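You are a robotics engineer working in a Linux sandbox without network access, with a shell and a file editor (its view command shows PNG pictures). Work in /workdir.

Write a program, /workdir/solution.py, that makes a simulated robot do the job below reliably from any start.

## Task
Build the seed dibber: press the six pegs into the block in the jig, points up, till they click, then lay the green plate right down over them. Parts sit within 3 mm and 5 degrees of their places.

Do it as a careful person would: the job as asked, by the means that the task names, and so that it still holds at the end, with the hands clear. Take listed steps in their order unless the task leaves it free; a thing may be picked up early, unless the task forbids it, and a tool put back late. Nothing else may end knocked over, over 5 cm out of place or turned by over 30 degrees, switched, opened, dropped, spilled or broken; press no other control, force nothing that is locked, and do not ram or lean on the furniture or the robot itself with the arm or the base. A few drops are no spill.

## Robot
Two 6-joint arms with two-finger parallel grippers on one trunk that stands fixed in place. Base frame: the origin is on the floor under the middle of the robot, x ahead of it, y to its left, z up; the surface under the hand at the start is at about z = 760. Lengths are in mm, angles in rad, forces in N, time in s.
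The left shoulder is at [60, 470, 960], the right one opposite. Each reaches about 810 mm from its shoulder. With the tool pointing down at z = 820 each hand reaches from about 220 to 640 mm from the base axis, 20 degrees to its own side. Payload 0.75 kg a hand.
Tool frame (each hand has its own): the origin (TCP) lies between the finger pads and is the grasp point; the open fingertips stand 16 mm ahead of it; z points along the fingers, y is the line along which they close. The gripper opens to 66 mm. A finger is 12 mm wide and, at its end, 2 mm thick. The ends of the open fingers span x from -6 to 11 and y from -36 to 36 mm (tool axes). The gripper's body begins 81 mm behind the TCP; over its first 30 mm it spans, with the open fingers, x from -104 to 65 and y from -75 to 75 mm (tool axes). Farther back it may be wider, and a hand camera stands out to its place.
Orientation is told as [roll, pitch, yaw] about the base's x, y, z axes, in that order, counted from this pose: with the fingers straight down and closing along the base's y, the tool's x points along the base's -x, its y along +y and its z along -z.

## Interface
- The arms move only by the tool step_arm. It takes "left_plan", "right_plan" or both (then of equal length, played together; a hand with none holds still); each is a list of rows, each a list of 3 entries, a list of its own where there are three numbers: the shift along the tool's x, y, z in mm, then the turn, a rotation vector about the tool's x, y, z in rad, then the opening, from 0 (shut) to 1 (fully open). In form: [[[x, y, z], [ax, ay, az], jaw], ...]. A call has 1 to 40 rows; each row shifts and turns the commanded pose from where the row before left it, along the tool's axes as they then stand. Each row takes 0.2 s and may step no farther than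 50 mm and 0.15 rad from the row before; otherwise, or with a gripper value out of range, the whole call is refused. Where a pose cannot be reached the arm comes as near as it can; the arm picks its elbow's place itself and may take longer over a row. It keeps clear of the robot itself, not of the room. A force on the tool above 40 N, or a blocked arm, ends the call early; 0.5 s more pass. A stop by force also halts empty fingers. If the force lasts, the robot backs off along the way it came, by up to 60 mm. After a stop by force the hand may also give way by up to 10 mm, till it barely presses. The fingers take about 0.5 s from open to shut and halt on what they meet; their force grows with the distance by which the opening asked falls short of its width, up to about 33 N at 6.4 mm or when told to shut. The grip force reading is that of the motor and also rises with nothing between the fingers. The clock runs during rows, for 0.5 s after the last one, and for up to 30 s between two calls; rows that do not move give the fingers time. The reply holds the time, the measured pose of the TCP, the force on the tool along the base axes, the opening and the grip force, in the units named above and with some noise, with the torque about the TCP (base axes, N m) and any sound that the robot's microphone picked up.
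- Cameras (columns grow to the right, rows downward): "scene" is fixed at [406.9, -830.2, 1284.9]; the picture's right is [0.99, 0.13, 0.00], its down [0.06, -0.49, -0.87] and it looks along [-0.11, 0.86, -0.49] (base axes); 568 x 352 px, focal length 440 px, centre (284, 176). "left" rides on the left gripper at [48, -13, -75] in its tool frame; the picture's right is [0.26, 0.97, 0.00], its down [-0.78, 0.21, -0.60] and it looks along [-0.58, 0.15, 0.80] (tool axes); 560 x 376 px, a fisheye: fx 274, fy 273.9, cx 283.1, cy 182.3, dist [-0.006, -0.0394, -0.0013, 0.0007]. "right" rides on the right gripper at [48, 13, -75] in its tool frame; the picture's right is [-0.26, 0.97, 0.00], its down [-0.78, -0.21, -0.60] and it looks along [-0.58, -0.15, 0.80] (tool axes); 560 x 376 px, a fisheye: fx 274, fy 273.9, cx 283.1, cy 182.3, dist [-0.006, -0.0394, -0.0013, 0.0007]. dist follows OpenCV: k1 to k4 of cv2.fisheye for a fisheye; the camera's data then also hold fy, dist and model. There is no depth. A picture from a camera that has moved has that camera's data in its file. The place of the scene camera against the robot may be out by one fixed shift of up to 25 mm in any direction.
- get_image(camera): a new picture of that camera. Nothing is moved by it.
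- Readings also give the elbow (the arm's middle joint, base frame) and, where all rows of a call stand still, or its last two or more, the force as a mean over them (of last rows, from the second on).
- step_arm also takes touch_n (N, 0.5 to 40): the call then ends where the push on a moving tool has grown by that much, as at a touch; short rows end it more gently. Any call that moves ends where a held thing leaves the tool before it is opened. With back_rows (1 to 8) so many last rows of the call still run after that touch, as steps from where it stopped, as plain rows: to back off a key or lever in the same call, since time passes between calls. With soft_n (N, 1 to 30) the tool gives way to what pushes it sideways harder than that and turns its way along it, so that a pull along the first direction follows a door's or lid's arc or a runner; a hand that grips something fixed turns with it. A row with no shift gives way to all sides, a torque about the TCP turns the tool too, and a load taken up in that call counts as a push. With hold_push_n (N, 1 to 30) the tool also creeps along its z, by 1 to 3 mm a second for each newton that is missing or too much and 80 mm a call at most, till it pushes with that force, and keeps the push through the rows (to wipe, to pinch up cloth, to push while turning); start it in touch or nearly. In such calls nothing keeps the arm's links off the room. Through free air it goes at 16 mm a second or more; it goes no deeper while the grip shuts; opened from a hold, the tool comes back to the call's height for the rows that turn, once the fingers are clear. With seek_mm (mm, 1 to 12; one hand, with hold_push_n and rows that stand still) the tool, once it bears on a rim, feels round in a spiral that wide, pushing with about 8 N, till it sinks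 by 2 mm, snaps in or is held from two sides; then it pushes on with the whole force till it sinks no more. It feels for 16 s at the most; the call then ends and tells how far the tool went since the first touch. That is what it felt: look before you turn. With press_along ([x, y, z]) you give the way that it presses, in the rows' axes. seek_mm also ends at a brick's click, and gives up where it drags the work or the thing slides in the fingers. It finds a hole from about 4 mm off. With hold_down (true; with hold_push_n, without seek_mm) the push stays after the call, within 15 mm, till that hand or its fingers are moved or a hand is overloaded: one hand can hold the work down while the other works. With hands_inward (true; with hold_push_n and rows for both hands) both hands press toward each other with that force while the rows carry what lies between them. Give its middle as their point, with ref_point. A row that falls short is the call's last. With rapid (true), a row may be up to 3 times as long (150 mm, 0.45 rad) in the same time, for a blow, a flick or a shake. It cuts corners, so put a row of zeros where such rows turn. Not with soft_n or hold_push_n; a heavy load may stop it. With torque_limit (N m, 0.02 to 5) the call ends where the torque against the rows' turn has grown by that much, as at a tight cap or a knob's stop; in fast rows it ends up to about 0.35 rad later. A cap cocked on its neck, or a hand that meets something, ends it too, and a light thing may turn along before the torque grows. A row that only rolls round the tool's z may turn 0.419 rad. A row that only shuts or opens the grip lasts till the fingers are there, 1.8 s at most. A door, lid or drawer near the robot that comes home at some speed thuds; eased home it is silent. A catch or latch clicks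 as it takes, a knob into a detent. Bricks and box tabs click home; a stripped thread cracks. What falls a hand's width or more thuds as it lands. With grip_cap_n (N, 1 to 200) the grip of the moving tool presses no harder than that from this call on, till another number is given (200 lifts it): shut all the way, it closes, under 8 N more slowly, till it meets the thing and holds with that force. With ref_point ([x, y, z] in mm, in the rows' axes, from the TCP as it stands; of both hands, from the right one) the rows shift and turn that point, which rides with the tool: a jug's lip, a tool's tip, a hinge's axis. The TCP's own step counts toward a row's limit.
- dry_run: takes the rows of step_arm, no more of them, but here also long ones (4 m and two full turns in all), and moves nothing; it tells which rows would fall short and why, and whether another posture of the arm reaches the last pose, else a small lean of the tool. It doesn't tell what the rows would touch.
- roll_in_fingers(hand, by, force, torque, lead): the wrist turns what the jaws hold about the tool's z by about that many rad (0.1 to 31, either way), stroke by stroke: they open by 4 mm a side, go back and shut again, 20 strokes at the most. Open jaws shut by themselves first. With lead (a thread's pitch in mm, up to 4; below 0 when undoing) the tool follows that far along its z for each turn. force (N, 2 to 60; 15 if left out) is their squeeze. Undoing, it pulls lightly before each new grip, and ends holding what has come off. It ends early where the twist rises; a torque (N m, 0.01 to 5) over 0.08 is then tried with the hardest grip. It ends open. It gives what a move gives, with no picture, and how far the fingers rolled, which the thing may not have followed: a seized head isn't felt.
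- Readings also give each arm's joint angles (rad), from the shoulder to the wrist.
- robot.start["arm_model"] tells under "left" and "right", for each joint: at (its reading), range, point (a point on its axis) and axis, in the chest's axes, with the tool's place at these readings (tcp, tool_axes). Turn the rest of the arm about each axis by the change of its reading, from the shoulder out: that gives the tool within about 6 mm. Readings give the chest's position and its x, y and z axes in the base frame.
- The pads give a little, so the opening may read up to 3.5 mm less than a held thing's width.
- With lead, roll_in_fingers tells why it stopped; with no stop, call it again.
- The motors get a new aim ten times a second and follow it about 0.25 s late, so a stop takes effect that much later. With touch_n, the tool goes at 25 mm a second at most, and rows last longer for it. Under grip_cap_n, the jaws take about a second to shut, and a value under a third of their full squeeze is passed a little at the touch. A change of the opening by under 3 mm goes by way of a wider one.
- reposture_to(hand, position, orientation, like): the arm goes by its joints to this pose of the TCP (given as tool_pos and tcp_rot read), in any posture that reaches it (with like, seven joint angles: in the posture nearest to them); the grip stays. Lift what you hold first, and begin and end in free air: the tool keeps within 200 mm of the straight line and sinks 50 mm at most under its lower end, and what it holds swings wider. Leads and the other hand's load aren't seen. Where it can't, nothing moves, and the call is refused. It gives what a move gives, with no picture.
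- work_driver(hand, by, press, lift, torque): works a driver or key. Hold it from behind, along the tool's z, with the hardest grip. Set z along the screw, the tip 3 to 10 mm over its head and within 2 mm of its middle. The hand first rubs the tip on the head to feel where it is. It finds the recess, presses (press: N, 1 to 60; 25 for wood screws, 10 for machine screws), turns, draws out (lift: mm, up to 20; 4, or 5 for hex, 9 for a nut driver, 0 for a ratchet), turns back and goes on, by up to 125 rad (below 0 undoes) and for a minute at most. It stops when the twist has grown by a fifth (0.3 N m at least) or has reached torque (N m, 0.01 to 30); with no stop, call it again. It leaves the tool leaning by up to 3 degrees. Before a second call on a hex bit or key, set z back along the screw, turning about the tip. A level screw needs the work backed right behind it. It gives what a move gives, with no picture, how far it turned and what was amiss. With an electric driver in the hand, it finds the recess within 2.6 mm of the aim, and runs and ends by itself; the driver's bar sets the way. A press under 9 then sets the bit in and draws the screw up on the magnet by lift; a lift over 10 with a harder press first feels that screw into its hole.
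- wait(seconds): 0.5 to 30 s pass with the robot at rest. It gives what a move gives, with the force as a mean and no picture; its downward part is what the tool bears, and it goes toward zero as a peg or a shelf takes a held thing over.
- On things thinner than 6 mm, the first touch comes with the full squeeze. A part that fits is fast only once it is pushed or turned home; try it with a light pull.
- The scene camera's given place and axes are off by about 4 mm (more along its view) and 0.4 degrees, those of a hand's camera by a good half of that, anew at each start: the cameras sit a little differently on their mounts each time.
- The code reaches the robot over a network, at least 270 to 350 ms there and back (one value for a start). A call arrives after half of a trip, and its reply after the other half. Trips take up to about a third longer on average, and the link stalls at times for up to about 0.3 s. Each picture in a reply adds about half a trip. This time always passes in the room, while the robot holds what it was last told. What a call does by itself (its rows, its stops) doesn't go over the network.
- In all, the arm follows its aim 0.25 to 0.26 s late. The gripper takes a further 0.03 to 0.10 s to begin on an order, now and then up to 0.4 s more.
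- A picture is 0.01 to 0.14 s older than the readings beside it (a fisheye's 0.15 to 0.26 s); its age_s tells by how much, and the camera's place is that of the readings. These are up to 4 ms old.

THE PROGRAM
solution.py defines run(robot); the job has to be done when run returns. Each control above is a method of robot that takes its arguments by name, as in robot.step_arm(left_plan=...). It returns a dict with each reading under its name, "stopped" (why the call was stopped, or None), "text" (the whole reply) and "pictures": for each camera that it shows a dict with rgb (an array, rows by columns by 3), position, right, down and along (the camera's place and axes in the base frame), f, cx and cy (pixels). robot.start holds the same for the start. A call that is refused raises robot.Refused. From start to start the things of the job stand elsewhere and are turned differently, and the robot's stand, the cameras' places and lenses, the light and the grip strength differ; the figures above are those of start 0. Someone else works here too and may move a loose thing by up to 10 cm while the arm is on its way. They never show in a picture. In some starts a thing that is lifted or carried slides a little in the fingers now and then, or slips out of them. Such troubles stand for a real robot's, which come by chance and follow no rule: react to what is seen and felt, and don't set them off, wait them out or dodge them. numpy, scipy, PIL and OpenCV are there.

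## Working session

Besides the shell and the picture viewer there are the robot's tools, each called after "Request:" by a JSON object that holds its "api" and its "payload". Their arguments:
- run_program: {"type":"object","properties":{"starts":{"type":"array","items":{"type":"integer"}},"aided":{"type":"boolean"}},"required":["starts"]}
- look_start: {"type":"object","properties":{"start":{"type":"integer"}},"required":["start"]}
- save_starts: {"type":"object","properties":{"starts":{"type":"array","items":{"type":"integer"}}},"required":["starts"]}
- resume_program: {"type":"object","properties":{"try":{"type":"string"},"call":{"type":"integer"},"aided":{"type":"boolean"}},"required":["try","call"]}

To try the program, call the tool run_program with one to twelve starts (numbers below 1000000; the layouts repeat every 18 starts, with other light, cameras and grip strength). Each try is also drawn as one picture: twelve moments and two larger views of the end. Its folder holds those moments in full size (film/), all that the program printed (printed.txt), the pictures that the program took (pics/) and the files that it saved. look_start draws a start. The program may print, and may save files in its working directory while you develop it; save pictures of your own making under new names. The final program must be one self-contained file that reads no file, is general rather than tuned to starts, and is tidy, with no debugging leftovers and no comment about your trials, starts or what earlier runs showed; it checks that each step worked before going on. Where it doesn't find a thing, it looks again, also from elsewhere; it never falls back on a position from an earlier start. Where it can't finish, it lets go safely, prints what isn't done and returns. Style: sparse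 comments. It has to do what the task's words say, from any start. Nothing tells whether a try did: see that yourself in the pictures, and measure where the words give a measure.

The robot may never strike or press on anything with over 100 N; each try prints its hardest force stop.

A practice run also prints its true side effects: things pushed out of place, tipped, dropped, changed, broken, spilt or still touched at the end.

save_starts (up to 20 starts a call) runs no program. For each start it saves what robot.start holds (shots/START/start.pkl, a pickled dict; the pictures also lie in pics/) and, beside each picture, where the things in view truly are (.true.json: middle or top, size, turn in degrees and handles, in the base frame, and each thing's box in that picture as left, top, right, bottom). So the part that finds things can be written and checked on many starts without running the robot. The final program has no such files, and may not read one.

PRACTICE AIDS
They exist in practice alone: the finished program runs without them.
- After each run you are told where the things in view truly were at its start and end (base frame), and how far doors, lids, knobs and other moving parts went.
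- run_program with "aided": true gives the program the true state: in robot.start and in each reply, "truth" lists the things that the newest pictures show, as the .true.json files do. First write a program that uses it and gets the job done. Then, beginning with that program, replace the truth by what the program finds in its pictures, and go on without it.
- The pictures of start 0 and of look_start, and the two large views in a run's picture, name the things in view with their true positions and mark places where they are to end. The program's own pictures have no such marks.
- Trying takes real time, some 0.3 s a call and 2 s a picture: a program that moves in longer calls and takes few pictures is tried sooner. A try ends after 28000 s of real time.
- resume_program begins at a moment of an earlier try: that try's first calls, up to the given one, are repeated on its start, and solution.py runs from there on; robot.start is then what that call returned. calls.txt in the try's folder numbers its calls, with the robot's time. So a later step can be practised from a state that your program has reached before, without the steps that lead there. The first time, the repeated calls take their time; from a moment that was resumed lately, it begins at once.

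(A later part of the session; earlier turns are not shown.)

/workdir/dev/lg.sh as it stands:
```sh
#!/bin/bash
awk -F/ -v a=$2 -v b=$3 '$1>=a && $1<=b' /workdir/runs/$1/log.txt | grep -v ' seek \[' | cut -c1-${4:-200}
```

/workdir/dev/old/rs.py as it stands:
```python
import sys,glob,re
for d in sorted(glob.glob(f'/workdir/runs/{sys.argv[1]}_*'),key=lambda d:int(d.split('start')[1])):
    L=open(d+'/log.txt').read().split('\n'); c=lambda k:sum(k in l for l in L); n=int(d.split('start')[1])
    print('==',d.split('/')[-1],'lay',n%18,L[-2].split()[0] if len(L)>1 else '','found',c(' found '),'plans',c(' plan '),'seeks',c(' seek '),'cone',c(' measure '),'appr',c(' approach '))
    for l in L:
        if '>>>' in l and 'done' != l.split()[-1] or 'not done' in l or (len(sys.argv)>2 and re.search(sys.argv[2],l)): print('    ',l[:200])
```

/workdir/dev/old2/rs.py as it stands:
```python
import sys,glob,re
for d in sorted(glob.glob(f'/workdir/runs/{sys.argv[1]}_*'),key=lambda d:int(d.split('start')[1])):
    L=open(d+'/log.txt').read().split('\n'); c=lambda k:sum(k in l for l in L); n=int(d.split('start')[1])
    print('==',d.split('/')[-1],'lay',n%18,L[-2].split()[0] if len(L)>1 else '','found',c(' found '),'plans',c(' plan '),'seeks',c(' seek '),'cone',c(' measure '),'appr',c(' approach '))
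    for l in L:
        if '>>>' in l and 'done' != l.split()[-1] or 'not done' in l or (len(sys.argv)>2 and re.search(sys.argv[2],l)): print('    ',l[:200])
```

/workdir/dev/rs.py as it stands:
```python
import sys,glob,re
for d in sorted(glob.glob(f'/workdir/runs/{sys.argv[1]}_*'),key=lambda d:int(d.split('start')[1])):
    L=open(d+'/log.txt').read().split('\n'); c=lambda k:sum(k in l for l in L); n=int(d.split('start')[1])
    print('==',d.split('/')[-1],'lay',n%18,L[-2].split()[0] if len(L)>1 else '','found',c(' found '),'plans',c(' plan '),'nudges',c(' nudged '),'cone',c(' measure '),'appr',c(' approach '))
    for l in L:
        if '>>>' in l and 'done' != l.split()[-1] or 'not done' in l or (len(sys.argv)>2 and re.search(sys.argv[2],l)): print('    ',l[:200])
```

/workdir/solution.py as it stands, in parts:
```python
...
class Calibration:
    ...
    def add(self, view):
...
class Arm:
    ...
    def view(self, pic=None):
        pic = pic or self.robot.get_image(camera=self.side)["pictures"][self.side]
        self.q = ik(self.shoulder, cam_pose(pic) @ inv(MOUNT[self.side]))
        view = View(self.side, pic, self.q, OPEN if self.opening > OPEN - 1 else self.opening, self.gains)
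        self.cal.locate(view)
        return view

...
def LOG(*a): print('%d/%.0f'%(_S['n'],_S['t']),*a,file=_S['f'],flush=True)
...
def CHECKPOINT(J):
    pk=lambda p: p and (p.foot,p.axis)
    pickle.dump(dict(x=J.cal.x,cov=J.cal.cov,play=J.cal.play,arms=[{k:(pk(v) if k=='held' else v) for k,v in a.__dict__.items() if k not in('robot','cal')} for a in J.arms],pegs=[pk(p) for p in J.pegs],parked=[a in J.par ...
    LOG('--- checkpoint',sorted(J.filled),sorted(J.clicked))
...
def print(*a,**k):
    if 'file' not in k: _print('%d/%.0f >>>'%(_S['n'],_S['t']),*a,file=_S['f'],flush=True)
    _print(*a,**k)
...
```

Request:
{"api": "run_program", "payload": {"starts": [46,42,44,51,52,53,54,55,56,57,58,59]}}

```text
start 46: the program ran to its end; ended at 367 s after 175 calls; force stops 0; side effects: none; picture: runs/029_start46/film.png
truly, at the start (base frame, mm): depth plate middle [306.0, -295.0, 783.0], turned -112.0 degrees; dibber peg middle [333.0, 155.0, 786.0], turned 88.0 degrees; dibber peg middle [365.0, 153.0, 786.0], turned 115.0 degrees; dibber peg middle [460.0, 134.0, 786.0], turned 89.0 degrees; dibber peg middle [291.0, 74.0, 786.0], turned -11.0 degrees; dibber peg middle [369.0, 19.0, 786.0], turned 138.0 degrees; dibber peg middle [471.0, 19.0, 786.0], turned -67.0 degrees; peg rack middle [380.0, 90.0, 773.0], turned -90.0 degrees; dibber block middle [415.0, -100.0, 778.0], turned -90.0 degrees; plate rest middle [306.0, -295.0, 769.0], turned -112.0 degrees; rubber stamp middle [550.0, -150.0, 799.0], turned -90.0 degrees; mount board card middle [565.0, 140.0, 761.0], turned -87.0 degrees; blunt pencil middle [580.0, -278.0, 763.0], turned -86.0 degrees; ink pad lid middle [555.0, 17.0, 762.0], turned to 180.0 degrees (shut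 0.0, open 180.0); ink pad middle [555.0, -57.0, 766.0], turned 0.0 degrees; blunt pencil middle [610.0, -278.0, 763.0], turned -93.0 degrees
truly, at the end (base frame, mm): depth plate middle [416.0, -100.0, 795.0], turned -90.0 degrees; dibber peg middle [397.0, -60.0, 804.0], turned 112.0 degrees; dibber peg middle [397.0, -100.0, 804.0], turned -167.0 degrees; dibber peg middle [434.0, -60.0, 804.0], turned 28.0 degrees; dibber peg middle [397.0, -140.0, 804.0], turned -38.0 degrees; dibber peg middle [434.0, -140.0, 804.0], turned 124.0 degrees; dibber peg middle [434.0, -100.0, 804.0], turned -55.0 degrees; plate rest middle [306.0, -295.0, 769.0], turned -112.0 degrees; sharpener crank middle [600.0, -499.0, 818.0], turned to 0.0 degrees (shut 0.0, open 360.0); shavings tray middle [600.0, -420.0, 790.0], turned -90.0 degrees; blunt pencil middle [580.0, -278.0, 763.0], turned -86.0 degrees; blunt pencil middle [610.0, -278.0, 763.0], turned -93.0 degrees
truly, parts that move: ink pad lid turns from 0 (shut) to 180 (open) degrees: 180 at the start, 180 to 180 on the way, 180 at the end; front left nail slides from 0 (shut) to 20 (open) mm: 0 at the start, 0 to 0 on the way, 0 at the end; front right nail slides from 0 (shut) to 20 (open) mm: 0 at the start, 0 to 0 on the way, 0 at the end; sharpener crank turns from 0 (shut) to 360 (open) degrees: 0 at the start, 0 to 0 on the way, 0 at the end
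Setback: the right arm was stopped: stopped in row 9 (right hand): the held thing left the tool; the commanded pose is now the measured one
Setback: the plate is not over the pegs
The dibber is built.

start 42: the program ran to its end; ended at 428 s after 196 calls; force stops 0; side effects: none; picture: runs/029_start42/film.png
truly, at the start (base frame, mm): depth plate middle [296.0, -320.0, 783.0], turned -64.0 degrees; dibber peg middle [300.0, 99.0, 800.0], turned -92.0 degrees; dibber peg middle [342.0, 97.0, 800.0], turned -92.0 degrees; dibber peg middle [493.0, 51.0, 786.0], turned -83.0 degrees; dibber peg middle [298.0, 57.0, 800.0], turned -92.0 degrees; dibber peg middle [365.0, -61.0, 786.0], turned -126.0 degrees; dibber peg middle [456.0, -7.0, 768.0], turned 18.0 degrees; peg rack middle [341.0, 76.0, 773.0], turned -92.0 degrees; rubber stamp middle [550.0, -200.0, 799.0], turned -90.0 degrees; plate rest middle [296.0, -320.0, 769.0], turned -64.0 degrees; blunt pencil middle [580.0, -328.0, 763.0], turned -86.0 degrees; dibber block middle [415.0, -150.0, 778.0], turned -90.0 degrees; blunt pencil middle [610.0, -328.0, 763.0], turned -93.0 degrees; mount board card middle [565.0, 90.0, 761.0], turned -87.0 degrees; shavings tray middle [600.0, -470.0, 790.0], turned -90.0 degrees; ink pad lid middle [555.0, -33.0, 762.0], turned to 180.0 degrees (shut 0.0, open 180.0)
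truly, at the end (base frame, mm): depth plate middle [414.0, -151.0, 795.0], turned -90.0 degrees; dibber peg middle [432.0, -150.0, 804.0], turned -137.0 degrees; dibber peg middle [433.0, -190.0, 804.0], turned -146.0 degrees; dibber peg middle [396.0, -110.0, 805.0], turned -130.0 degrees; dibber peg middle [396.0, -151.0, 805.0], turned -102.0 degrees; dibber peg middle [397.0, -191.0, 805.0], turned -131.0 degrees; dibber peg middle [432.0, -110.0, 804.0], turned -145.0 degrees; plate rest middle [296.0, -320.0, 769.0], turned -64.0 degrees; sharpener crank middle [600.0, -549.0, 818.0], turned to 0.0 degrees (shut 0.0, open 360.0); shavings tray middle [600.0, -470.0, 790.0], turned -90.0 degrees; blunt pencil middle [580.0, -328.0, 763.0], turned -86.0 degrees; blunt pencil middle [610.0, -328.0, 763.0], turned -93.0 degrees; dibber block middle [415.0, -150.0, 778.0], turned -90.0 degrees; rubber stamp middle [550.0, -200.0, 799.0], turned -90.0 degrees
truly, parts that move: ink pad lid turns from 0 (shut) to 180 (open) degrees: 180 at the start, 180 to 180 on the way, 180 at the end; front left nail slides from 0 (shut) to 20 (open) mm: 0 at the start, 0 to 0 on the way, 0 at the end; front right nail slides from 0 (shut) to 20 (open) mm: 0 at the start, 0 to 0 on the way, 0 at the end; sharpener crank turns from 0 (shut) to 360 (open) degrees: 0 at the start, 0 to 0 on the way, 0 at the end
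The dibber is built.

start 44: the program ran to its end; ended at 369 s after 177 calls; force stops 0; side effects: none; picture: runs/029_start44/film.png
truly, at the start (base frame, mm): depth plate middle [381.0, -350.0, 783.0], turned -80.0 degrees; dibber peg middle [291.0, 100.0, 786.0], turned -164.0 degrees; dibber peg middle [413.0, 151.0, 800.0], turned -105.0 degrees; dibber peg middle [453.0, 140.0, 800.0], turned -105.0 degrees; dibber peg middle [259.0, 19.0, 786.0], turned 176.0 degrees; dibber peg middle [405.0, 79.0, 786.0], turned -169.0 degrees; dibber peg middle [441.0, -1.0, 786.0], turned 97.0 degrees; dibber block middle [415.0, -100.0, 778.0], turned -90.0 degrees; plate rest middle [381.0, -350.0, 769.0], turned -80.0 degrees; peg rack middle [407.0, 131.0, 773.0], turned -105.0 degrees; rubber stamp middle [550.0, -150.0, 799.0], turned -90.0 degrees; blunt pencil middle [580.0, -278.0, 763.0], turned -86.0 degrees; ink pad middle [555.0, -57.0, 766.0], turned 0.0 degrees; blunt pencil middle [610.0, -278.0, 763.0], turned -93.0 degrees; front right nail middle [680.0, -181.0, 829.0], slid to 0.0 (shut 0.0, open 20.0); ink pad lid middle [555.0, 17.0, 762.0], turned to 180.0 degrees (shut 0.0, open 180.0)
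truly, at the end (base frame, mm): depth plate middle [414.0, -100.0, 795.0], turned -90.0 degrees; dibber peg middle [396.0, -100.0, 805.0], turned 149.0 degrees; dibber peg middle [396.0, -60.0, 804.0], turned -151.0 degrees; dibber peg middle [432.0, -60.0, 804.0], turned -150.0 degrees; dibber peg middle [432.0, -100.0, 804.0], turned 125.0 degrees; dibber peg middle [396.0, -140.0, 804.0], turned 117.0 degrees; dibber peg middle [432.0, -140.0, 804.0], turned 99.0 degrees; plate rest middle [381.0, -350.0, 769.0], turned -80.0 degrees; sharpener crank middle [600.0, -499.0, 818.0], turned to 0.0 degrees (shut 0.0, open 360.0); shavings tray middle [600.0, -420.0, 790.0], turned -90.0 degrees; scribbled paper sheet middle [619.0, 416.0, 760.0], its own corners [[539.0, 516.0, 760.0], [551.0, 307.0, 760.0], [699.0, 315.0, 760.0], [687.0, 525.0, 760.0]], 100% lying open; blunt pencil middle [580.0, -278.0, 763.0], turned -86.0 degrees; blunt pencil middle [610.0, -278.0, 763.0], turned -93.0 degrees; peg rack middle [407.0, 131.0, 773.0], turned -105.0 degrees
truly, parts that move: front right nail slides from 0 (shut) to 20 (open) mm: 0 at the start, 0 to 0 on the way, 0 at the end; ink pad lid turns from 0 (shut) to 180 (open) degrees: 180 at the start, 180 to 180 on the way, 180 at the end; sharpener crank turns from 0 (shut) to 360 (open) degrees: 0 at the start, 0 to 0 on the way, 0 at the end; front left nail slides from 0 (shut) to 20 (open) mm: 0 at the start, 0 to 0 on the way, 0 at the end
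The dibber is built.

start 51: the program ran to its end; ended at 380 s after 174 calls; force stops 0; side effects: none; picture: runs/029_start51/film.png
truly, at the start (base frame, mm): depth plate middle [459.0, -306.0, 783.0], turned -78.0 degrees; dibber peg middle [305.0, 142.0, 786.0], turned 157.0 degrees; dibber peg middle [425.0, 163.0, 786.0], turned -35.0 degrees; dibber peg middle [461.0, 199.0, 786.0], turned -61.0 degrees; dibber peg middle [296.0, 90.0, 786.0], turned 180.0 degrees; dibber peg middle [348.0, 124.0, 786.0], turned 167.0 degrees; dibber peg middle [507.0, 30.0, 800.0], turned -95.0 degrees; dibber block middle [465.0, -100.0, 778.0], turned -90.0 degrees; plate rest middle [459.0, -306.0, 769.0], turned -78.0 degrees; rubber stamp middle [600.0, -150.0, 799.0], turned -90.0 degrees; peg rack middle [467.0, 54.0, 773.0], turned -95.0 degrees; blunt pencil middle [630.0, -278.0, 763.0], turned -86.0 degrees; ink pad middle [605.0, -57.0, 766.0], turned 0.0 degrees; blunt pencil middle [660.0, -278.0, 763.0], turned -93.0 degrees; front right nail middle [730.0, -181.0, 829.0], slid to 0.0 (shut 0.0, open 20.0); ink pad lid middle [605.0, 17.0, 762.0], turned to 180.0 degrees (shut 0.0, open 180.0)
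truly, at the end (base frame, mm): depth plate middle [464.0, -101.0, 795.0], turned -90.0 degrees; dibber peg middle [482.0, -141.0, 804.0], turned 80.0 degrees; dibber peg middle [482.0, -61.0, 805.0], turned -153.0 degrees; dibber peg middle [446.0, -61.0, 804.0], turned -137.0 degrees; dibber peg middle [446.0, -141.0, 805.0], turned 153.0 degrees; dibber peg middle [482.0, -101.0, 805.0], turned 120.0 degrees; dibber peg middle [446.0, -101.0, 804.0], turned -142.0 degrees; plate rest middle [459.0, -306.0, 769.0], turned -78.0 degrees; sharpener crank middle [650.0, -499.0, 818.0], turned to 0.0 degrees (shut 0.0, open 360.0); shavings tray middle [650.0, -420.0, 790.0], turned -90.0 degrees; blunt pencil middle [630.0, -278.0, 763.0], turned -86.0 degrees
truly, parts that move: front right nail slides from 0 (shut) to 20 (open) mm: 0 at the start, 0 to 0 on the way, 0 at the end; ink pad lid turns from 0 (shut) to 180 (open) degrees: 180 at the start, 180 to 180 on the way, 180 at the end; front left nail slides from 0 (shut) to 20 (open) mm: 0 at the start, 0 to 0 on the way, 0 at the end; paper drawer slides from 0 (shut) to 330 (open) mm: 0 at the start, 0 to 0 on the way, 0 at the end; sharpener crank turns from 0 (shut) to 360 (open) degrees: 0 at the start, 0 to 0 on the way, 0 at the end
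The dibber is built.

start 52: the program ran to its end; ended at 444 s after 205 calls; force stops 0; side effects: none; picture: runs/029_start52/film.png
truly, at the start (base frame, mm): depth plate middle [377.0, -321.0, 783.0], turned -124.0 degrees; dibber peg middle [252.0, 142.0, 786.0], turned -169.0 degrees; dibber peg middle [393.0, 155.0, 786.0], turned -63.0 degrees; dibber peg middle [418.0, 208.0, 786.0], turned 146.0 degrees; dibber peg middle [286.0, 102.0, 786.0], turned 148.0 degrees; dibber peg middle [398.0, 45.0, 800.0], turned -94.0 degrees; dibber peg middle [440.0, 42.0, 800.0], turned -94.0 degrees; peg rack middle [399.0, 66.0, 773.0], turned -94.0 degrees; dibber block middle [415.0, -100.0, 778.0], turned -90.0 degrees; mount board card middle [565.0, 140.0, 761.0], turned -87.0 degrees; ink pad lid middle [555.0, 17.0, 762.0], turned to 180.0 degrees (shut 0.0, open 180.0); ink pad middle [555.0, -57.0, 766.0], turned 0.0 degrees; plate rest middle [377.0, -321.0, 769.0], turned -124.0 degrees; rubber stamp middle [550.0, -150.0, 799.0], turned -90.0 degrees; front bottom slat middle [680.0, -60.0, 813.0], turned -90.0 degrees; blunt pencil middle [580.0, -278.0, 763.0], turned -86.0 degrees
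truly, at the end (base frame, mm): depth plate middle [414.0, -101.0, 795.0], turned -90.0 degrees; dibber peg middle [397.0, -100.0, 805.0], turned -69.0 degrees; dibber peg middle [432.0, -60.0, 804.0], turned -29.0 degrees; dibber peg middle [396.0, -60.0, 804.0], turned 158.0 degrees; dibber peg middle [397.0, -141.0, 804.0], turned 103.0 degrees; dibber peg middle [433.0, -101.0, 804.0], turned -104.0 degrees; dibber peg middle [433.0, -140.0, 804.0], turned -135.0 degrees; plate rest middle [378.0, -321.0, 769.0], turned -124.0 degrees; sharpener crank middle [600.0, -499.0, 818.0], turned to 0.0 degrees (shut 0.0, open 360.0); shavings tray middle [600.0, -420.0, 790.0], turned -90.0 degrees; scribbled paper sheet middle [619.0, 416.0, 760.0], its own corners [[539.0, 516.0, 760.0], [551.0, 307.0, 760.0], [699.0, 315.0, 760.0], [687.0, 525.0, 760.0]], 100% lying open; blunt pencil middle [580.0, -278.0, 763.0], turned -86.0 degrees; blunt pencil middle [610.0, -278.0, 763.0], turned -93.0 degrees
truly, parts that move: ink pad lid turns from 0 (shut) to 180 (open) degrees: 180 at the start, 180 to 180 on the way, 180 at the end; sharpener crank turns from 0 (shut) to 360 (open) degrees: 0 at the start, 0 to 0 on the way, 0 at the end; front left nail slides from 0 (shut) to 20 (open) mm: 0 at the start, 0 to 0 on the way, 0 at the end; front right nail slides from 0 (shut) to 20 (open) mm: 0 at the start, 0 to 0 on the way, 0 at the end; back left nail slides from 0 (shut) to 20 (open) mm: 0 at the start, 0 to 0 on the way, 0 at the end
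The dibber is built.

start 53: the program ran to its end; ended at 418 s after 188 calls; force stops 0; side effects: none; picture: runs/029_start53/film.png
truly, at the start (base frame, mm): depth plate middle [296.0, -283.0, 783.0], turned -103.0 degrees; dibber peg middle [334.0, 204.0, 786.0], turned -174.0 degrees; dibber peg middle [395.0, 160.0, 786.0], turned -48.0 degrees; dibber peg middle [434.0, 196.0, 786.0], turned -145.0 degrees; dibber peg middle [278.0, 90.0, 786.0], turned 62.0 degrees; dibber peg middle [406.0, 42.0, 800.0], turned -82.0 degrees; dibber peg middle [448.0, 49.0, 800.0], turned -82.0 degrees; peg rack middle [403.0, 63.0, 773.0], turned -82.0 degrees; mount board card middle [565.0, 140.0, 761.0], turned -87.0 degrees; ink pad lid middle [555.0, 17.0, 762.0], turned to 180.0 degrees (shut 0.0, open 180.0); dibber block middle [415.0, -100.0, 778.0], turned -90.0 degrees; ink pad middle [555.0, -57.0, 766.0], turned 0.0 degrees; plate rest middle [296.0, -283.0, 769.0], turned -103.0 degrees; rubber stamp middle [550.0, -150.0, 799.0], turned -90.0 degrees; front bottom slat middle [680.0, -60.0, 813.0], turned -90.0 degrees; scribbled paper sheet middle [619.0, 416.0, 760.0], its own corners [[539.0, 516.0, 760.0], [551.0, 307.0, 760.0], [699.0, 315.0, 760.0], [687.0, 525.0, 760.0]], 100% lying open
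truly, at the end (base frame, mm): depth plate middle [414.0, -99.0, 795.0], turned -90.0 degrees; dibber peg middle [396.0, -99.0, 805.0], turned 65.0 degrees; dibber peg middle [432.0, -59.0, 804.0], turned -111.0 degrees; dibber peg middle [396.0, -59.0, 804.0], turned 175.0 degrees; dibber peg middle [396.0, -140.0, 804.0], turned 33.0 degrees; dibber peg middle [432.0, -100.0, 805.0], turned -98.0 degrees; dibber peg middle [432.0, -140.0, 804.0], turned -67.0 degrees; sharpener crank middle [600.0, -499.0, 818.0], turned to 0.0 degrees (shut 0.0, open 360.0); plate rest middle [296.0, -283.0, 769.0], turned -103.0 degrees; shavings tray middle [600.0, -420.0, 790.0], turned -90.0 degrees; blunt pencil middle [580.0, -278.0, 763.0], turned -86.0 degrees; blunt pencil middle [610.0, -278.0, 763.0], turned -93.0 degrees
truly, parts that move: ink pad lid turns from 0 (shut) to 180 (open) degrees: 180 at the start, 180 to 180 on the way, 180 at the end; front left nail slides from 0 (shut) to 20 (open) mm: 0 at the start, 0 to 0 on the way, 0 at the end; front right nail slides from 0 (shut) to 20 (open) mm: 0 at the start, 0 to 0 on the way, 0 at the end; sharpener crank turns from 0 (shut) to 360 (open) degrees: 0 at the start, 0 to 0 on the way, 0 at the end
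The dibber is built.

start 54: the program ran to its end; ended at 530 s after 232 calls; force stops 0; side effects: none; picture: runs/029_start54/film.png
truly, at the start (base frame, mm): depth plate middle [488.0, -303.0, 783.0], turned -94.0 degrees; dibber peg middle [339.0, 142.0, 786.0], turned 18.0 degrees; dibber peg middle [469.0, 207.0, 800.0], turned -87.0 degrees; dibber peg middle [511.0, 210.0, 800.0], turned -87.0 degrees; dibber peg middle [299.0, 43.0, 786.0], turned -116.0 degrees; dibber peg middle [382.0, 69.0, 786.0], turned -67.0 degrees; dibber peg middle [494.0, 41.0, 786.0], turned 75.0 degrees; dibber block middle [465.0, -50.0, 778.0], turned -90.0 degrees; plate rest middle [488.0, -303.0, 769.0], turned -94.0 degrees; rubber stamp middle [600.0, -100.0, 799.0], turned -90.0 degrees
truly, at the end (base frame, mm): depth plate middle [465.0, -50.0, 795.0], turned -90.0 degrees; dibber peg middle [482.0, -50.0, 804.0], turned 6.0 degrees; dibber peg middle [447.0, -9.0, 804.0], turned -116.0 degrees; dibber peg middle [446.0, -50.0, 804.0], turned -146.0 degrees; dibber peg middle [447.0, -90.0, 804.0], turned -126.0 degrees; dibber peg middle [482.0, -90.0, 804.0], turned -125.0 degrees; dibber peg middle [482.0, -9.0, 804.0], turned 88.0 degrees; plate rest middle [488.0, -303.0, 769.0], turned -93.0 degrees; sharpener crank middle [650.0, -449.0, 818.0], turned to 0.0 degrees (shut 0.0, open 360.0); shavings tray middle [650.0, -370.0, 790.0], turned -90.0 degrees; scribbled paper sheet middle [669.0, 466.0, 760.0], its own corners [[589.0, 566.0, 760.0], [601.0, 357.0, 760.0], [749.0, 365.0, 760.0], [737.0, 575.0, 760.0]], 100% lying open; peg rack middle [470.0, 187.0, 773.0], turned -87.0 degrees
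truly, parts that move: ink pad lid turns from 0 (shut) to 180 (open) degrees: 180 at the start, 180 to 180 on the way, 180 at the end; sharpener crank turns from 0 (shut) to 360 (open) degrees: 0 at the start, 0 to 0 on the way, 0 at the end; front left nail slides from 0 (shut) to 20 (open) mm: 0 at the start, 0 to 0 on the way, 0 at the end; paper drawer slides from 0 (shut) to 330 (open) mm: 0 at the start, 0 to 0 on the way, 0 at the end; front right nail slides from 0 (shut) to 20 (open) mm: 0 at the start, 0 to 0 on the way, 0 at the end; back left nail slides from 0 (shut) to 20 (open) mm: 0 at the start, 0 to 0 on the way, 0 at the end
The dibber is built.

start 55: the program ran to its end; ended at 435 s after 200 calls; force stops 0; side effects: none; picture: runs/029_start55/film.png
truly, at the start (base frame, mm): depth plate middle [378.0, -259.0, 783.0], turned -75.0 degrees; dibber peg middle [269.0, 53.0, 786.0], turned -36.0 degrees; dibber peg middle [313.0, 126.0, 767.0], turned 37.0 degrees; dibber peg middle [388.0, 135.0, 786.0], turned 92.0 degrees; dibber peg middle [327.0, -24.0, 786.0], turned 86.0 degrees; dibber peg middle [365.0, 42.0, 800.0], turned -56.0 degrees; dibber peg middle [472.0, 50.0, 786.0], turned 152.0 degrees; peg rack middle [354.0, 60.0, 773.0], turned -56.0 degrees; plate rest middle [378.0, -259.0, 769.0], turned -75.0 degrees; dibber block middle [415.0, -100.0, 778.0], turned -90.0 degrees; rubber stamp middle [550.0, -150.0, 799.0], turned -90.0 degrees; ink pad lid middle [555.0, 17.0, 762.0], turned to 180.0 degrees (shut 0.0, open 180.0); ink pad middle [555.0, -57.0, 766.0], turned 0.0 degrees; blunt pencil middle [580.0, -278.0, 763.0], turned -86.0 degrees; mount board card middle [565.0, 140.0, 761.0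], turned -87.0 degrees; blunt pencil middle [610.0, -278.0, 763.0], turned -93.0 degrees
truly, at the end (base frame, mm): depth plate middle [414.0, -99.0, 795.0], turned -90.0 degrees; dibber peg middle [432.0, -100.0, 804.0], turned 10.0 degrees; dibber peg middle [396.0, -140.0, 804.0], turned -162.0 degrees; dibber peg middle [396.0, -59.0, 805.0], turned 131.0 degrees; dibber peg middle [396.0, -99.0, 805.0], turned 72.0 degrees; dibber peg middle [432.0, -139.0, 805.0], turned -75.0 degrees; dibber peg middle [432.0, -59.0, 804.0], turned 136.0 degrees; sharpener crank middle [600.0, -499.0, 818.0], turned to 0.0 degrees (shut 0.0, open 360.0); plate rest middle [378.0, -259.0, 769.0], turned -75.0 degrees; shavings tray middle [600.0, -420.0, 790.0], turned -90.0 degrees; blunt pencil middle [580.0, -278.0, 763.0], turned -86.0 degrees; blunt pencil middle [610.0, -278.0, 763.0], turned -93.0 degrees
truly, parts that move: ink pad lid turns from 0 (shut) to 180 (open) degrees: 180 at the start, 180 to 180 on the way, 180 at the end; front right nail slides from 0 (shut) to 20 (open) mm: 0 at the start, 0 to 0 on the way, 0 at the end; front left nail slides from 0 (shut) to 20 (open) mm: 0 at the start, 0 to 0 on the way, 0 at the end; sharpener crank turns from 0 (shut) to 360 (open) degrees: 0 at the start, 0 to 0 on the way, 0 at the end
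The dibber is built.

start 56: the program ran to its end; ended at 384 s after 179 calls; force stops 0; side effects: none; picture: runs/029_start56/film.png
truly, at the start (base frame, mm): depth plate middle [353.0, -383.0, 783.0], turned -128.0 degrees; dibber peg middle [300.0, 105.0, 786.0], turned 159.0 degrees; dibber peg middle [398.0, 115.0, 786.0], turned 106.0 degrees; dibber peg middle [487.0, 130.0, 786.0], turned -70.0 degrees; dibber peg middle [310.0, -15.0, 800.0], turned -79.0 degrees; dibber peg middle [351.0, -7.0, 800.0], turned -79.0 degrees; dibber peg middle [424.0, -2.0, 786.0], turned 169.0 degrees; peg rack middle [347.0, 13.0, 773.0], turned -79.0 degrees; dibber block middle [415.0, -150.0, 778.0], turned -90.0 degrees; plate rest middle [353.0, -383.0, 769.0], turned -128.0 degrees; mount board card middle [565.0, 90.0, 761.0], turned -87.0 degrees; ink pad lid middle [555.0, -33.0, 762.0], turned to 180.0 degrees (shut 0.0, open 180.0); rubber stamp middle [550.0, -200.0, 799.0], turned -90.0 degrees; ink pad middle [555.0, -107.0, 766.0], turned 0.0 degrees; front left nail middle [680.0, 11.0, 829.0], slid to 0.0 (shut 0.0, open 20.0); blunt pencil middle [580.0, -328.0, 763.0], turned -86.0 degrees
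truly, at the end (base frame, mm): depth plate middle [414.0, -150.0, 795.0], turned -91.0 degrees; dibber peg middle [433.0, -110.0, 805.0], turned 124.0 degrees; dibber peg middle [433.0, -150.0, 804.0], turned 173.0 degrees; dibber peg middle [397.0, -109.0, 804.0], turned -147.0 degrees; dibber peg middle [397.0, -150.0, 804.0], turned -90.0 degrees; dibber peg middle [396.0, -190.0, 805.0], turned -97.0 degrees; dibber peg middle [432.0, -190.0, 804.0], turned -32.0 degrees; plate rest middle [353.0, -383.0, 769.0], turned -128.0 degrees; sharpener crank middle [600.0, -549.0, 818.0], turned to 0.0 degrees (shut 0.0, open 360.0); shavings tray middle [600.0, -470.0, 790.0], turned -90.0 degrees; blunt pencil middle [580.0, -328.0, 763.0], turned -86.0 degrees; blunt pencil middle [610.0, -328.0, 763.0], turned -93.0 degrees; dibber block middle [415.0, -150.0, 778.0], turned -91.0 degrees; rubber stamp middle [550.0, -200.0, 799.0], turned -90.0 degrees
truly, parts that move: ink pad lid turns from 0 (shut) to 180 (open) degrees: 180 at the start, 180 to 180 on the way, 180 at the end; front left nail slides from 0 (shut) to 20 (open) mm: 0 at the start, 0 to 0 on the way, 0 at the end; front right nail slides from 0 (shut) to 20 (open) mm: 0 at the start, 0 to 0 on the way, 0 at the end; sharpener crank turns from 0 (shut) to 360 (open) degrees: 0 at the start, 0 to 0 on the way, 0 at the end
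The dibber is built.

start 57: the program ran to its end; ended at 401 s after 182 calls; force stops 0; side effects: none; picture: runs/029_start57/film.png
truly, at the start (base frame, mm): depth plate middle [410.0, -303.0, 783.0], turned -98.0 degrees; dibber peg middle [326.0, 190.0, 786.0], turned -144.0 degrees; dibber peg middle [357.0, 87.0, 800.0], turned -85.0 degrees; dibber peg middle [479.0, 165.0, 786.0], turned -134.0 degrees; dibber peg middle [318.0, 42.0, 800.0], turned -85.0 degrees; dibber peg middle [360.0, 45.0, 800.0], turned -85.0 degrees; dibber peg middle [476.0, 39.0, 786.0], turned 51.0 degrees; peg rack middle [358.0, 66.0, 773.0], turned -85.0 degrees; dibber block middle [415.0, -100.0, 778.0], turned -90.0 degrees; plate rest middle [410.0, -303.0, 769.0], turned -98.0 degrees; rubber stamp middle [550.0, -150.0, 799.0], turned -90.0 degrees; ink pad lid middle [555.0, 17.0, 762.0], turned to 180.0 degrees (shut 0.0, open 180.0); mount board card middle [565.0, 140.0, 761.0], turned -87.0 degrees; ink pad middle [555.0, -57.0, 766.0], turned 0.0 degrees; blunt pencil middle [580.0, -278.0, 763.0], turned -86.0 degrees; front left nail middle [680.0, 61.0, 829.0], slid to 0.0 (shut 0.0, open 20.0)
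truly, at the end (base frame, mm): depth plate middle [415.0, -99.0, 795.0], turned -90.0 degrees; dibber peg middle [397.0, -59.0, 804.0], turned -95.0 degrees; dibber peg middle [397.0, -140.0, 804.0], turned -116.0 degrees; dibber peg middle [433.0, -59.0, 804.0], turned -136.0 degrees; dibber peg middle [433.0, -100.0, 805.0], turned -100.0 degrees; dibber peg middle [433.0, -140.0, 805.0], turned -101.0 degrees; dibber peg middle [397.0, -99.0, 805.0], turned 46.0 degrees; plate rest middle [410.0, -303.0, 769.0], turned -98.0 degrees; sharpener crank middle [600.0, -499.0, 818.0], turned to 0.0 degrees (shut 0.0, open 360.0); shavings tray middle [600.0, -420.0, 790.0], turned -90.0 degrees; blunt pencil middle [580.0, -278.0, 763.0], turned -86.0 degrees; blunt pencil middle [610.0, -278.0, 763.0], turned -93.0 degrees
truly, parts that move: ink pad lid turns from 0 (shut) to 180 (open) degrees: 180 at the start, 180 to 180 on the way, 180 at the end; front left nail slides from 0 (shut) to 20 (open) mm: 0 at the start, 0 to 0 on the way, 0 at the end; front right nail slides from 0 (shut) to 20 (open) mm: 0 at the start, 0 to 0 on the way, 0 at the end; sharpener crank turns from 0 (shut) to 360 (open) degrees: 0 at the start, 0 to 0 on the way, 0 at the end; kitchen scale tare button slides from 0 (shut) to 2 (open) mm: -0 at the start, -0 to -0 on the way, -0 at the end
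The dibber is built.

start 58: the program ran to its end; ended at 343 s after 156 calls; force stops 0; side effects: none; picture: runs/029_start58/film.png
truly, at the start (base frame, mm): depth plate middle [403.0, -412.0, 783.0], turned -85.0 degrees; dibber peg middle [326.0, 7.0, 786.0], turned 121.0 degrees; dibber peg middle [437.0, 87.0, 786.0], turned 113.0 degrees; dibber peg middle [476.0, 75.0, 786.0], turned -127.0 degrees; dibber peg middle [349.0, -59.0, 786.0], turned 177.0 degrees; dibber peg middle [437.0, -73.0, 786.0], turned -100.0 degrees; dibber peg middle [508.0, -65.0, 786.0], turned 9.0 degrees; peg rack middle [430.0, -10.0, 773.0], turned -90.0 degrees; mount board card middle [615.0, 40.0, 761.0], turned -87.0 degrees; dibber block middle [465.0, -200.0, 778.0], turned -90.0 degrees; ink pad lid middle [605.0, -83.0, 762.0], turned to 180.0 degrees (shut 0.0, open 180.0); plate rest middle [403.0, -412.0, 769.0], turned -85.0 degrees; ink pad middle [605.0, -157.0, 766.0], turned 0.0 degrees; rubber stamp middle [600.0, -250.0, 799.0], turned -90.0 degrees
truly, at the end (base frame, mm): depth plate middle [466.0, -201.0, 795.0], turned -90.0 degrees; dibber peg middle [484.0, -161.0, 804.0], turned 104.0 degrees; dibber peg middle [484.0, -201.0, 804.0], turned 159.0 degrees; dibber peg middle [484.0, -240.0, 804.0], turned -82.0 degrees; dibber peg middle [448.0, -241.0, 804.0], turned 150.0 degrees; dibber peg middle [448.0, -201.0, 804.0], turned -127.0 degrees; dibber peg middle [448.0, -161.0, 804.0], turned -35.0 degrees; plate rest middle [402.0, -412.0, 769.0], turned -85.0 degrees; sharpener crank middle [650.0, -599.0, 818.0], turned to 0.0 degrees (shut 0.0, open 360.0); shavings tray middle [650.0, -520.0, 790.0], turned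 -90.0 degrees; blunt pencil middle [630.0, -378.0, 763.0], turned -86.0 degrees; dibber block middle [466.0, -201.0, 778.0], turned -90.0 degrees; blunt pencil middle [660.0, -378.0, 763.0], turned -93.0 degrees; rubber stamp middle [600.0, -250.0, 799.0], turned -90.0 degrees
truly, parts that move: ink pad lid turns from 0 (shut) to 180 (open) degrees: 180 at the start, 180 to 180 on the way, 180 at the end; front right nail slides from 0 (shut) to 20 (open) mm: 0 at the start, 0 to 0 on the way, 0 at the end; front left nail slides from 0 (shut) to 20 (open) mm: 0 at the start, 0 to 0 on the way, 0 at the end; paper drawer slides from 0 (shut) to 330 (open) mm: 0 at the start, 0 to 0 on the way, 0 at the end; sharpener crank turns from 0 (shut) to 360 (open) degrees: 0 at the start, 0 to 0 on the way, 0 at the end
The dibber is built.

start 59: the program ran to its end; ended at 377 s after 166 calls; force stops 0; side effects: none; picture: runs/029_start59/film.png
truly, at the start (base frame, mm): depth plate middle [379.0, -358.0, 783.0], turned -126.0 degrees; dibber peg middle [302.0, 105.0, 786.0], turned 157.0 degrees; dibber peg middle [380.0, 61.0, 800.0], turned -90.0 degrees; dibber peg middle [420.0, 116.0, 786.0], turned 165.0 degrees; dibber peg middle [349.0, -36.0, 786.0], turned 41.0 degrees; dibber peg middle [390.0, -37.0, 767.0], turned 0.0 degrees; dibber peg middle [501.0, 34.0, 786.0], turned -180.0 degrees; peg rack middle [380.0, 40.0, 773.0], turned -90.0 degrees; dibber block middle [415.0, -150.0, 778.0], turned -90.0 degrees; plate rest middle [379.0, -358.0, 769.0], turned -126.0 degrees; mount board card middle [565.0, 90.0, 761.0], turned -87.0 degrees; ink pad lid middle [555.0, -33.0, 762.0], turned to 180.0 degrees (shut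 0.0, open 180.0); rubber stamp middle [550.0, -200.0, 799.0], turned -90.0 degrees; ink pad middle [555.0, -107.0, 766.0], turned 0.0 degrees; front left nail middle [680.0, 11.0, 829.0], slid to 0.0 (shut 0.0, open 20.0); blunt pencil middle [580.0, -328.0, 763.0], turned -86.0 degrees
truly, at the end (base frame, mm): depth plate middle [415.0, -151.0, 795.0], turned -90.0 degrees; dibber peg middle [397.0, -191.0, 804.0], turned 115.0 degrees; dibber peg middle [433.0, -191.0, 804.0], turned -118.0 degrees; dibber peg middle [432.0, -110.0, 804.0], turned 89.0 degrees; dibber peg middle [433.0, -150.0, 804.0], turned 32.0 degrees; dibber peg middle [397.0, -151.0, 804.0], turned -5.0 degrees; dibber peg middle [396.0, -110.0, 804.0], turned 133.0 degrees; plate rest middle [379.0, -358.0, 769.0], turned -126.0 degrees; sharpener crank middle [600.0, -549.0, 818.0], turned to 0.0 degrees (shut 0.0, open 360.0); shavings tray middle [600.0, -470.0, 790.0], turned -90.0 degrees; blunt pencil middle [580.0, -328.0, 763.0], turned -86.0 degrees; blunt pencil middle [610.0, -328.0, 763.0], turned -93.0 degrees; dibber block middle [415.0, -151.0, 778.0], turned -89.0 degrees; rubber stamp middle [550.0, -200.0, 799.0], turned -90.0 degrees
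truly, parts that move: ink pad lid turns from 0 (shut) to 180 (open) degrees: 180 at the start, 180 to 180 on the way, 180 at the end; front left nail slides from 0 (shut) to 20 (open) mm: 0 at the start, 0 to 0 on the way, 0 at the end; front right nail slides from 0 (shut) to 20 (open) mm: 0 at the start, 0 to 0 on the way, 0 at the end; sharpener crank turns from 0 (shut) to 360 (open) degrees: 0 at the start, 0 to 0 on the way, 0 at the end
The dibber is built.
```

```bash
cd /workdir/dev; python3 rs.py 029 "nudged"; ./lg.sh 029_start46 135 180 | grep -v shares
```

```text
== 029_start42 lay 6 196/428 found 6 plans 6 nudges 3 cone 0 appr 33
     40/101 nudged 6.0
     65/151 nudged 7.0
     148/327 nudged 6.0
     196/428 >>> The dibber is built.
== 029_start44 lay 8 177/368 found 6 plans 6 nudges 2 cone 0 appr 22
     93/202 nudged 6.3
     114/242 nudged 5.8
     177/368 >>> The dibber is built.
== 029_start46 lay 10 175/367 found 6 plans 6 nudges 1 cone 0 appr 22
     109/236 nudged 7.1
     144/305 >>> Setback: the right arm was stopped: stopped in row 9 (right hand): the held thing left the tool; the commanded pose is now the measured one
     151/317 >>> Setback: the plate is not over the pegs
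     175/367 >>> The dibber is built.
== 029_start51 lay 15 174/380 found 6 plans 6 nudges 2 cone 0 appr 27
     104/230 nudged 5.4
     143/314 nudged 6.5
     174/380 >>> The dibber is built.
== 029_start52 lay 16 205/444 found 6 plans 6 nudges 1 cone 1 appr 33
     121/270 nudged 7.2
     205/444 >>> The dibber is built.
== 029_start53 lay 17 188/418 found 6 plans 6 nudges 1 cone 1 appr 24
     107/246 nudged 6.4
     188/418 >>> The dibber is built.
== 029_start54 lay 0 232/529 found 6 plans 6 nudges 4 cone 1 appr 39
     73/195 nudged 4.4
     98/247 nudged 4.4
     162/382 nudged 7.1
     199/458 nudged 7.1
     232/529 >>> The dibber is built.
== 029_start55 lay 1 200/434 found 6 plans 7 nudges 3 cone 1 appr 29
     80/182 nudged 6.7
     103/230 nudged 7.3
     122/266 nudged 5.4
     200/434 >>> The dibber is built.
== 029_start56 lay 2 179/384 found 6 plans 6 nudges 2 cone 1 appr 26
     98/216 nudged 6.4
     150/327 nudged 6.6
     179/384 >>> The dibber is built.
== 029_start57 lay 3 182/401 found 6 plans 6 nudges 3 cone 0 appr 23
     42/109 nudged 6.2
     96/219 nudged 6.2
     135/298 nudged 7.7
     182/401 >>> The dibber is built.
== 029_start58 lay 4 156/342 found 6 plans 6 nudges 0 cone 0 appr 21
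     156/342 >>> The dibber is built.
== 029_start59 lay 5 166/377 found 6 plans 6 nudges 2 cone 0 appr 22
     113/266 nudged 6.2
     135/312 nudged 7.7
     166/377 >>> The dibber is built.
135/286 find_plate 0.97
135/286 plate grip right [ 0. 15.  0.  0.] 4.18468291758093
137/289 plate [ 306.8 -296.   788.1] [-0.1 -0.3 67.8]
138/293 approach [1.8 2.3 1.5] [-0.1  1.   0.3]
139/296 approach [-0.2  0.2  0.4] [-0.3  0.7  0.3]
140/296 plate [ 307.  -295.7  788.2] [-0.  -0.1 67.8]
141/299 approach [0.2 0.4 0.7] [0.5 0.2 0.5]
142/300 --- checkpoint [0, 1, 2, 3, 4, 5] [0, 1, 2, 3, 4, 5]
144/305 said ['stopped in row 9 (right hand): the held thing left the tool; the commanded pose is now the measured one']
144/305 >>> Setback: the right arm was stopped: stopped in row 9 (right hand): the held thing left the tool; the commanded pose is now the measured one
144/305 
147/309 --- checkpoint [0, 1, 2, 3, 4, 5] [0, 1, 2, 3, 4, 5]
151/317 laid [ 0.  -5.9 -0.9] [0.7 5.1 0.9] 0.03
151/317 >>> Setback: the plate is not over the pegs
151/317 
151/317 --- checkpoint [0, 1, 2, 3, 4, 5] [0, 1, 2, 3, 4, 5]
153/322 find_plate 0.88
153/322 plate grip right [ 0.  15.   0.  -0.1] 4.565995017790496
155/325 plate [ 372.2 -211.3  794.6] [ 5.6 -4.8 79. ]
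156/328 approach [1.1 0.9 1. ] [0.4 0.3 0.4]
157/328 plate [ 372.4 -211.   794.5] [ 5.7 -4.6 79. ]
158/332 approach [ 1.   0.4 -0.5] [ 0.6  0.1 -0.3]
159/334 --- checkpoint [0, 1, 2, 3, 4, 5] [0, 1, 2, 3, 4, 5]
162/338 held plate [5.  0.  0.4] [ 5.1 -0.1  0.5] 58.2
163/341 approach [1.5 0.2 0.6] [2.3 1.  1.9]
164/344 approach [1.  1.5 2. ] [0.9 0.7 1.2]
165/344 held plate [ 5.1 -0.1  0.5] [ 5.1 -0.1  0.5] 58.2
167/350 lowered [0.4 0.1 7. ] 6.217937213383038
169/352 --- checkpoint [0, 1, 2, 3, 4, 5] [0, 1, 2, 3, 4, 5]
174/362 laid [-0.1  0.1  0.6] [-0.1  0.4 -0.1] 0.56
174/362 --- checkpoint [0, 1, 2, 3, 4, 5] [0, 1, 2, 3, 4, 5]
175/367 >>> The dibber is built.
```

```bash
cd /workdir/dev; cat > final.py <<'EOF'
import re
HEAD='''"""Builds the seed dibber: presses the six pegs into the block and lays the depth plate over them.

The hand cameras first view the holes of the block and the rack from several sides, which locates both and
calibrates the arms. Every grip and every placing is then corrected by a close view. Units are mm, rad and N.
"""
'''
parts=[('geo',None),('calib','Boards and calibration'),('pegs','Seeing pegs'),('plate','Seeing the plate'),('arm','Moving an arm'),('bench','The table'),('plan','Planning'),('job','The job')]
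out=HEAD
for f,title in parts:
    s=''.join(l for l in open(f'/workdir/dev/{f}.py') if not re.match(r'\s*(LOG|CHECKPOINT)\(',l)).strip('\n')+'\n'
    out+=(f'\n\n# {title}\n\n' if title else '')+s
open('/workdir/solution.py','w').write(out)
compile(out,'solution.py','exec')
print(out.count('\n'),'lines')
for i,l in enumerate(out.split('\n')):
    if len(l)>120 or 'LOG' in l or 'CHECKP' in l: print(i+1,len(l),l)
import ast,collections
t=ast.parse(out); words=collections.Counter(re.findall(r'[A-Za-z_]\w*',out))
names=set()
for n in ast.walk(t):
    if isinstance(n,(ast.FunctionDef,ast.ClassDef)): names.add(n.name)
    if isinstance(n,ast.Name) and isinstance(n.ctx,ast.Store): names.add(n.id)
    if isinstance(n,ast.Attribute) and isinstance(n.ctx,ast.Store): names.add(n.attr)
    if isinstance(n,ast.alias): names.add(n.asname or n.name)
print('once:',[n for n in names if words[n]<2])
for f in ast.walk(t):
    if isinstance(f,ast.FunctionDef):
        st={n.id for n in ast.walk(f) if isinstance(n,ast.Name) and isinstance(n.ctx,ast.Store)}|{a.arg for a in f.args.args}
        ld={n.id for n in ast.walk(f) if isinstance(n,ast.Name) and isinstance(n.ctx,ast.Load)}
        if st-ld-{'_'}: print('unused',f.name,st-ld)
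ld={n.attr for n in ast.walk(t) if isinstance(n,ast.Attribute) and isinstance(n.ctx,ast.Load)}
print('attrs never read',{n.attr for n in ast.walk(t) if isinstance(n,ast.Attribute) and isinstance(n.ctx,ast.Store)}-ld)
EOF
python3 final.py
```

```text
1638 lines
742 121             peg = max((fit_peg(views, g, boxes, (5, 5, 5, 0.3, 0.3), reaches) for g in guesses), key=lambda p: p.support)
824 122             x = least_squares(lambda x: (view.pixels(apply(shifted(level, x), signs * PLATE.size / 2)) - corners).ravel(),
1253 125         spots = np.array([(bench.middle(BLOCK)[0] + x, y, TABLE) for x in range(-125, 40, 20) for y in range(-260, 261, 20)])
1346 121             goal = options[np.minimum(self.clearance(options), 3.5).argmax()] if peg.upright else raised(options[0], 0.8)
1487 127         base = abs(shapes[:, 0]) / 3 + 60 / shapes[:, 1] + 30 * shapes[:, 3] ** 2 + self.variety * np.random.random(len(grips))
once: ['run', 'wrap']
unused above {'self'}
unused aim {'self'}
unused let_go {'self'}
attrs never read set()
```

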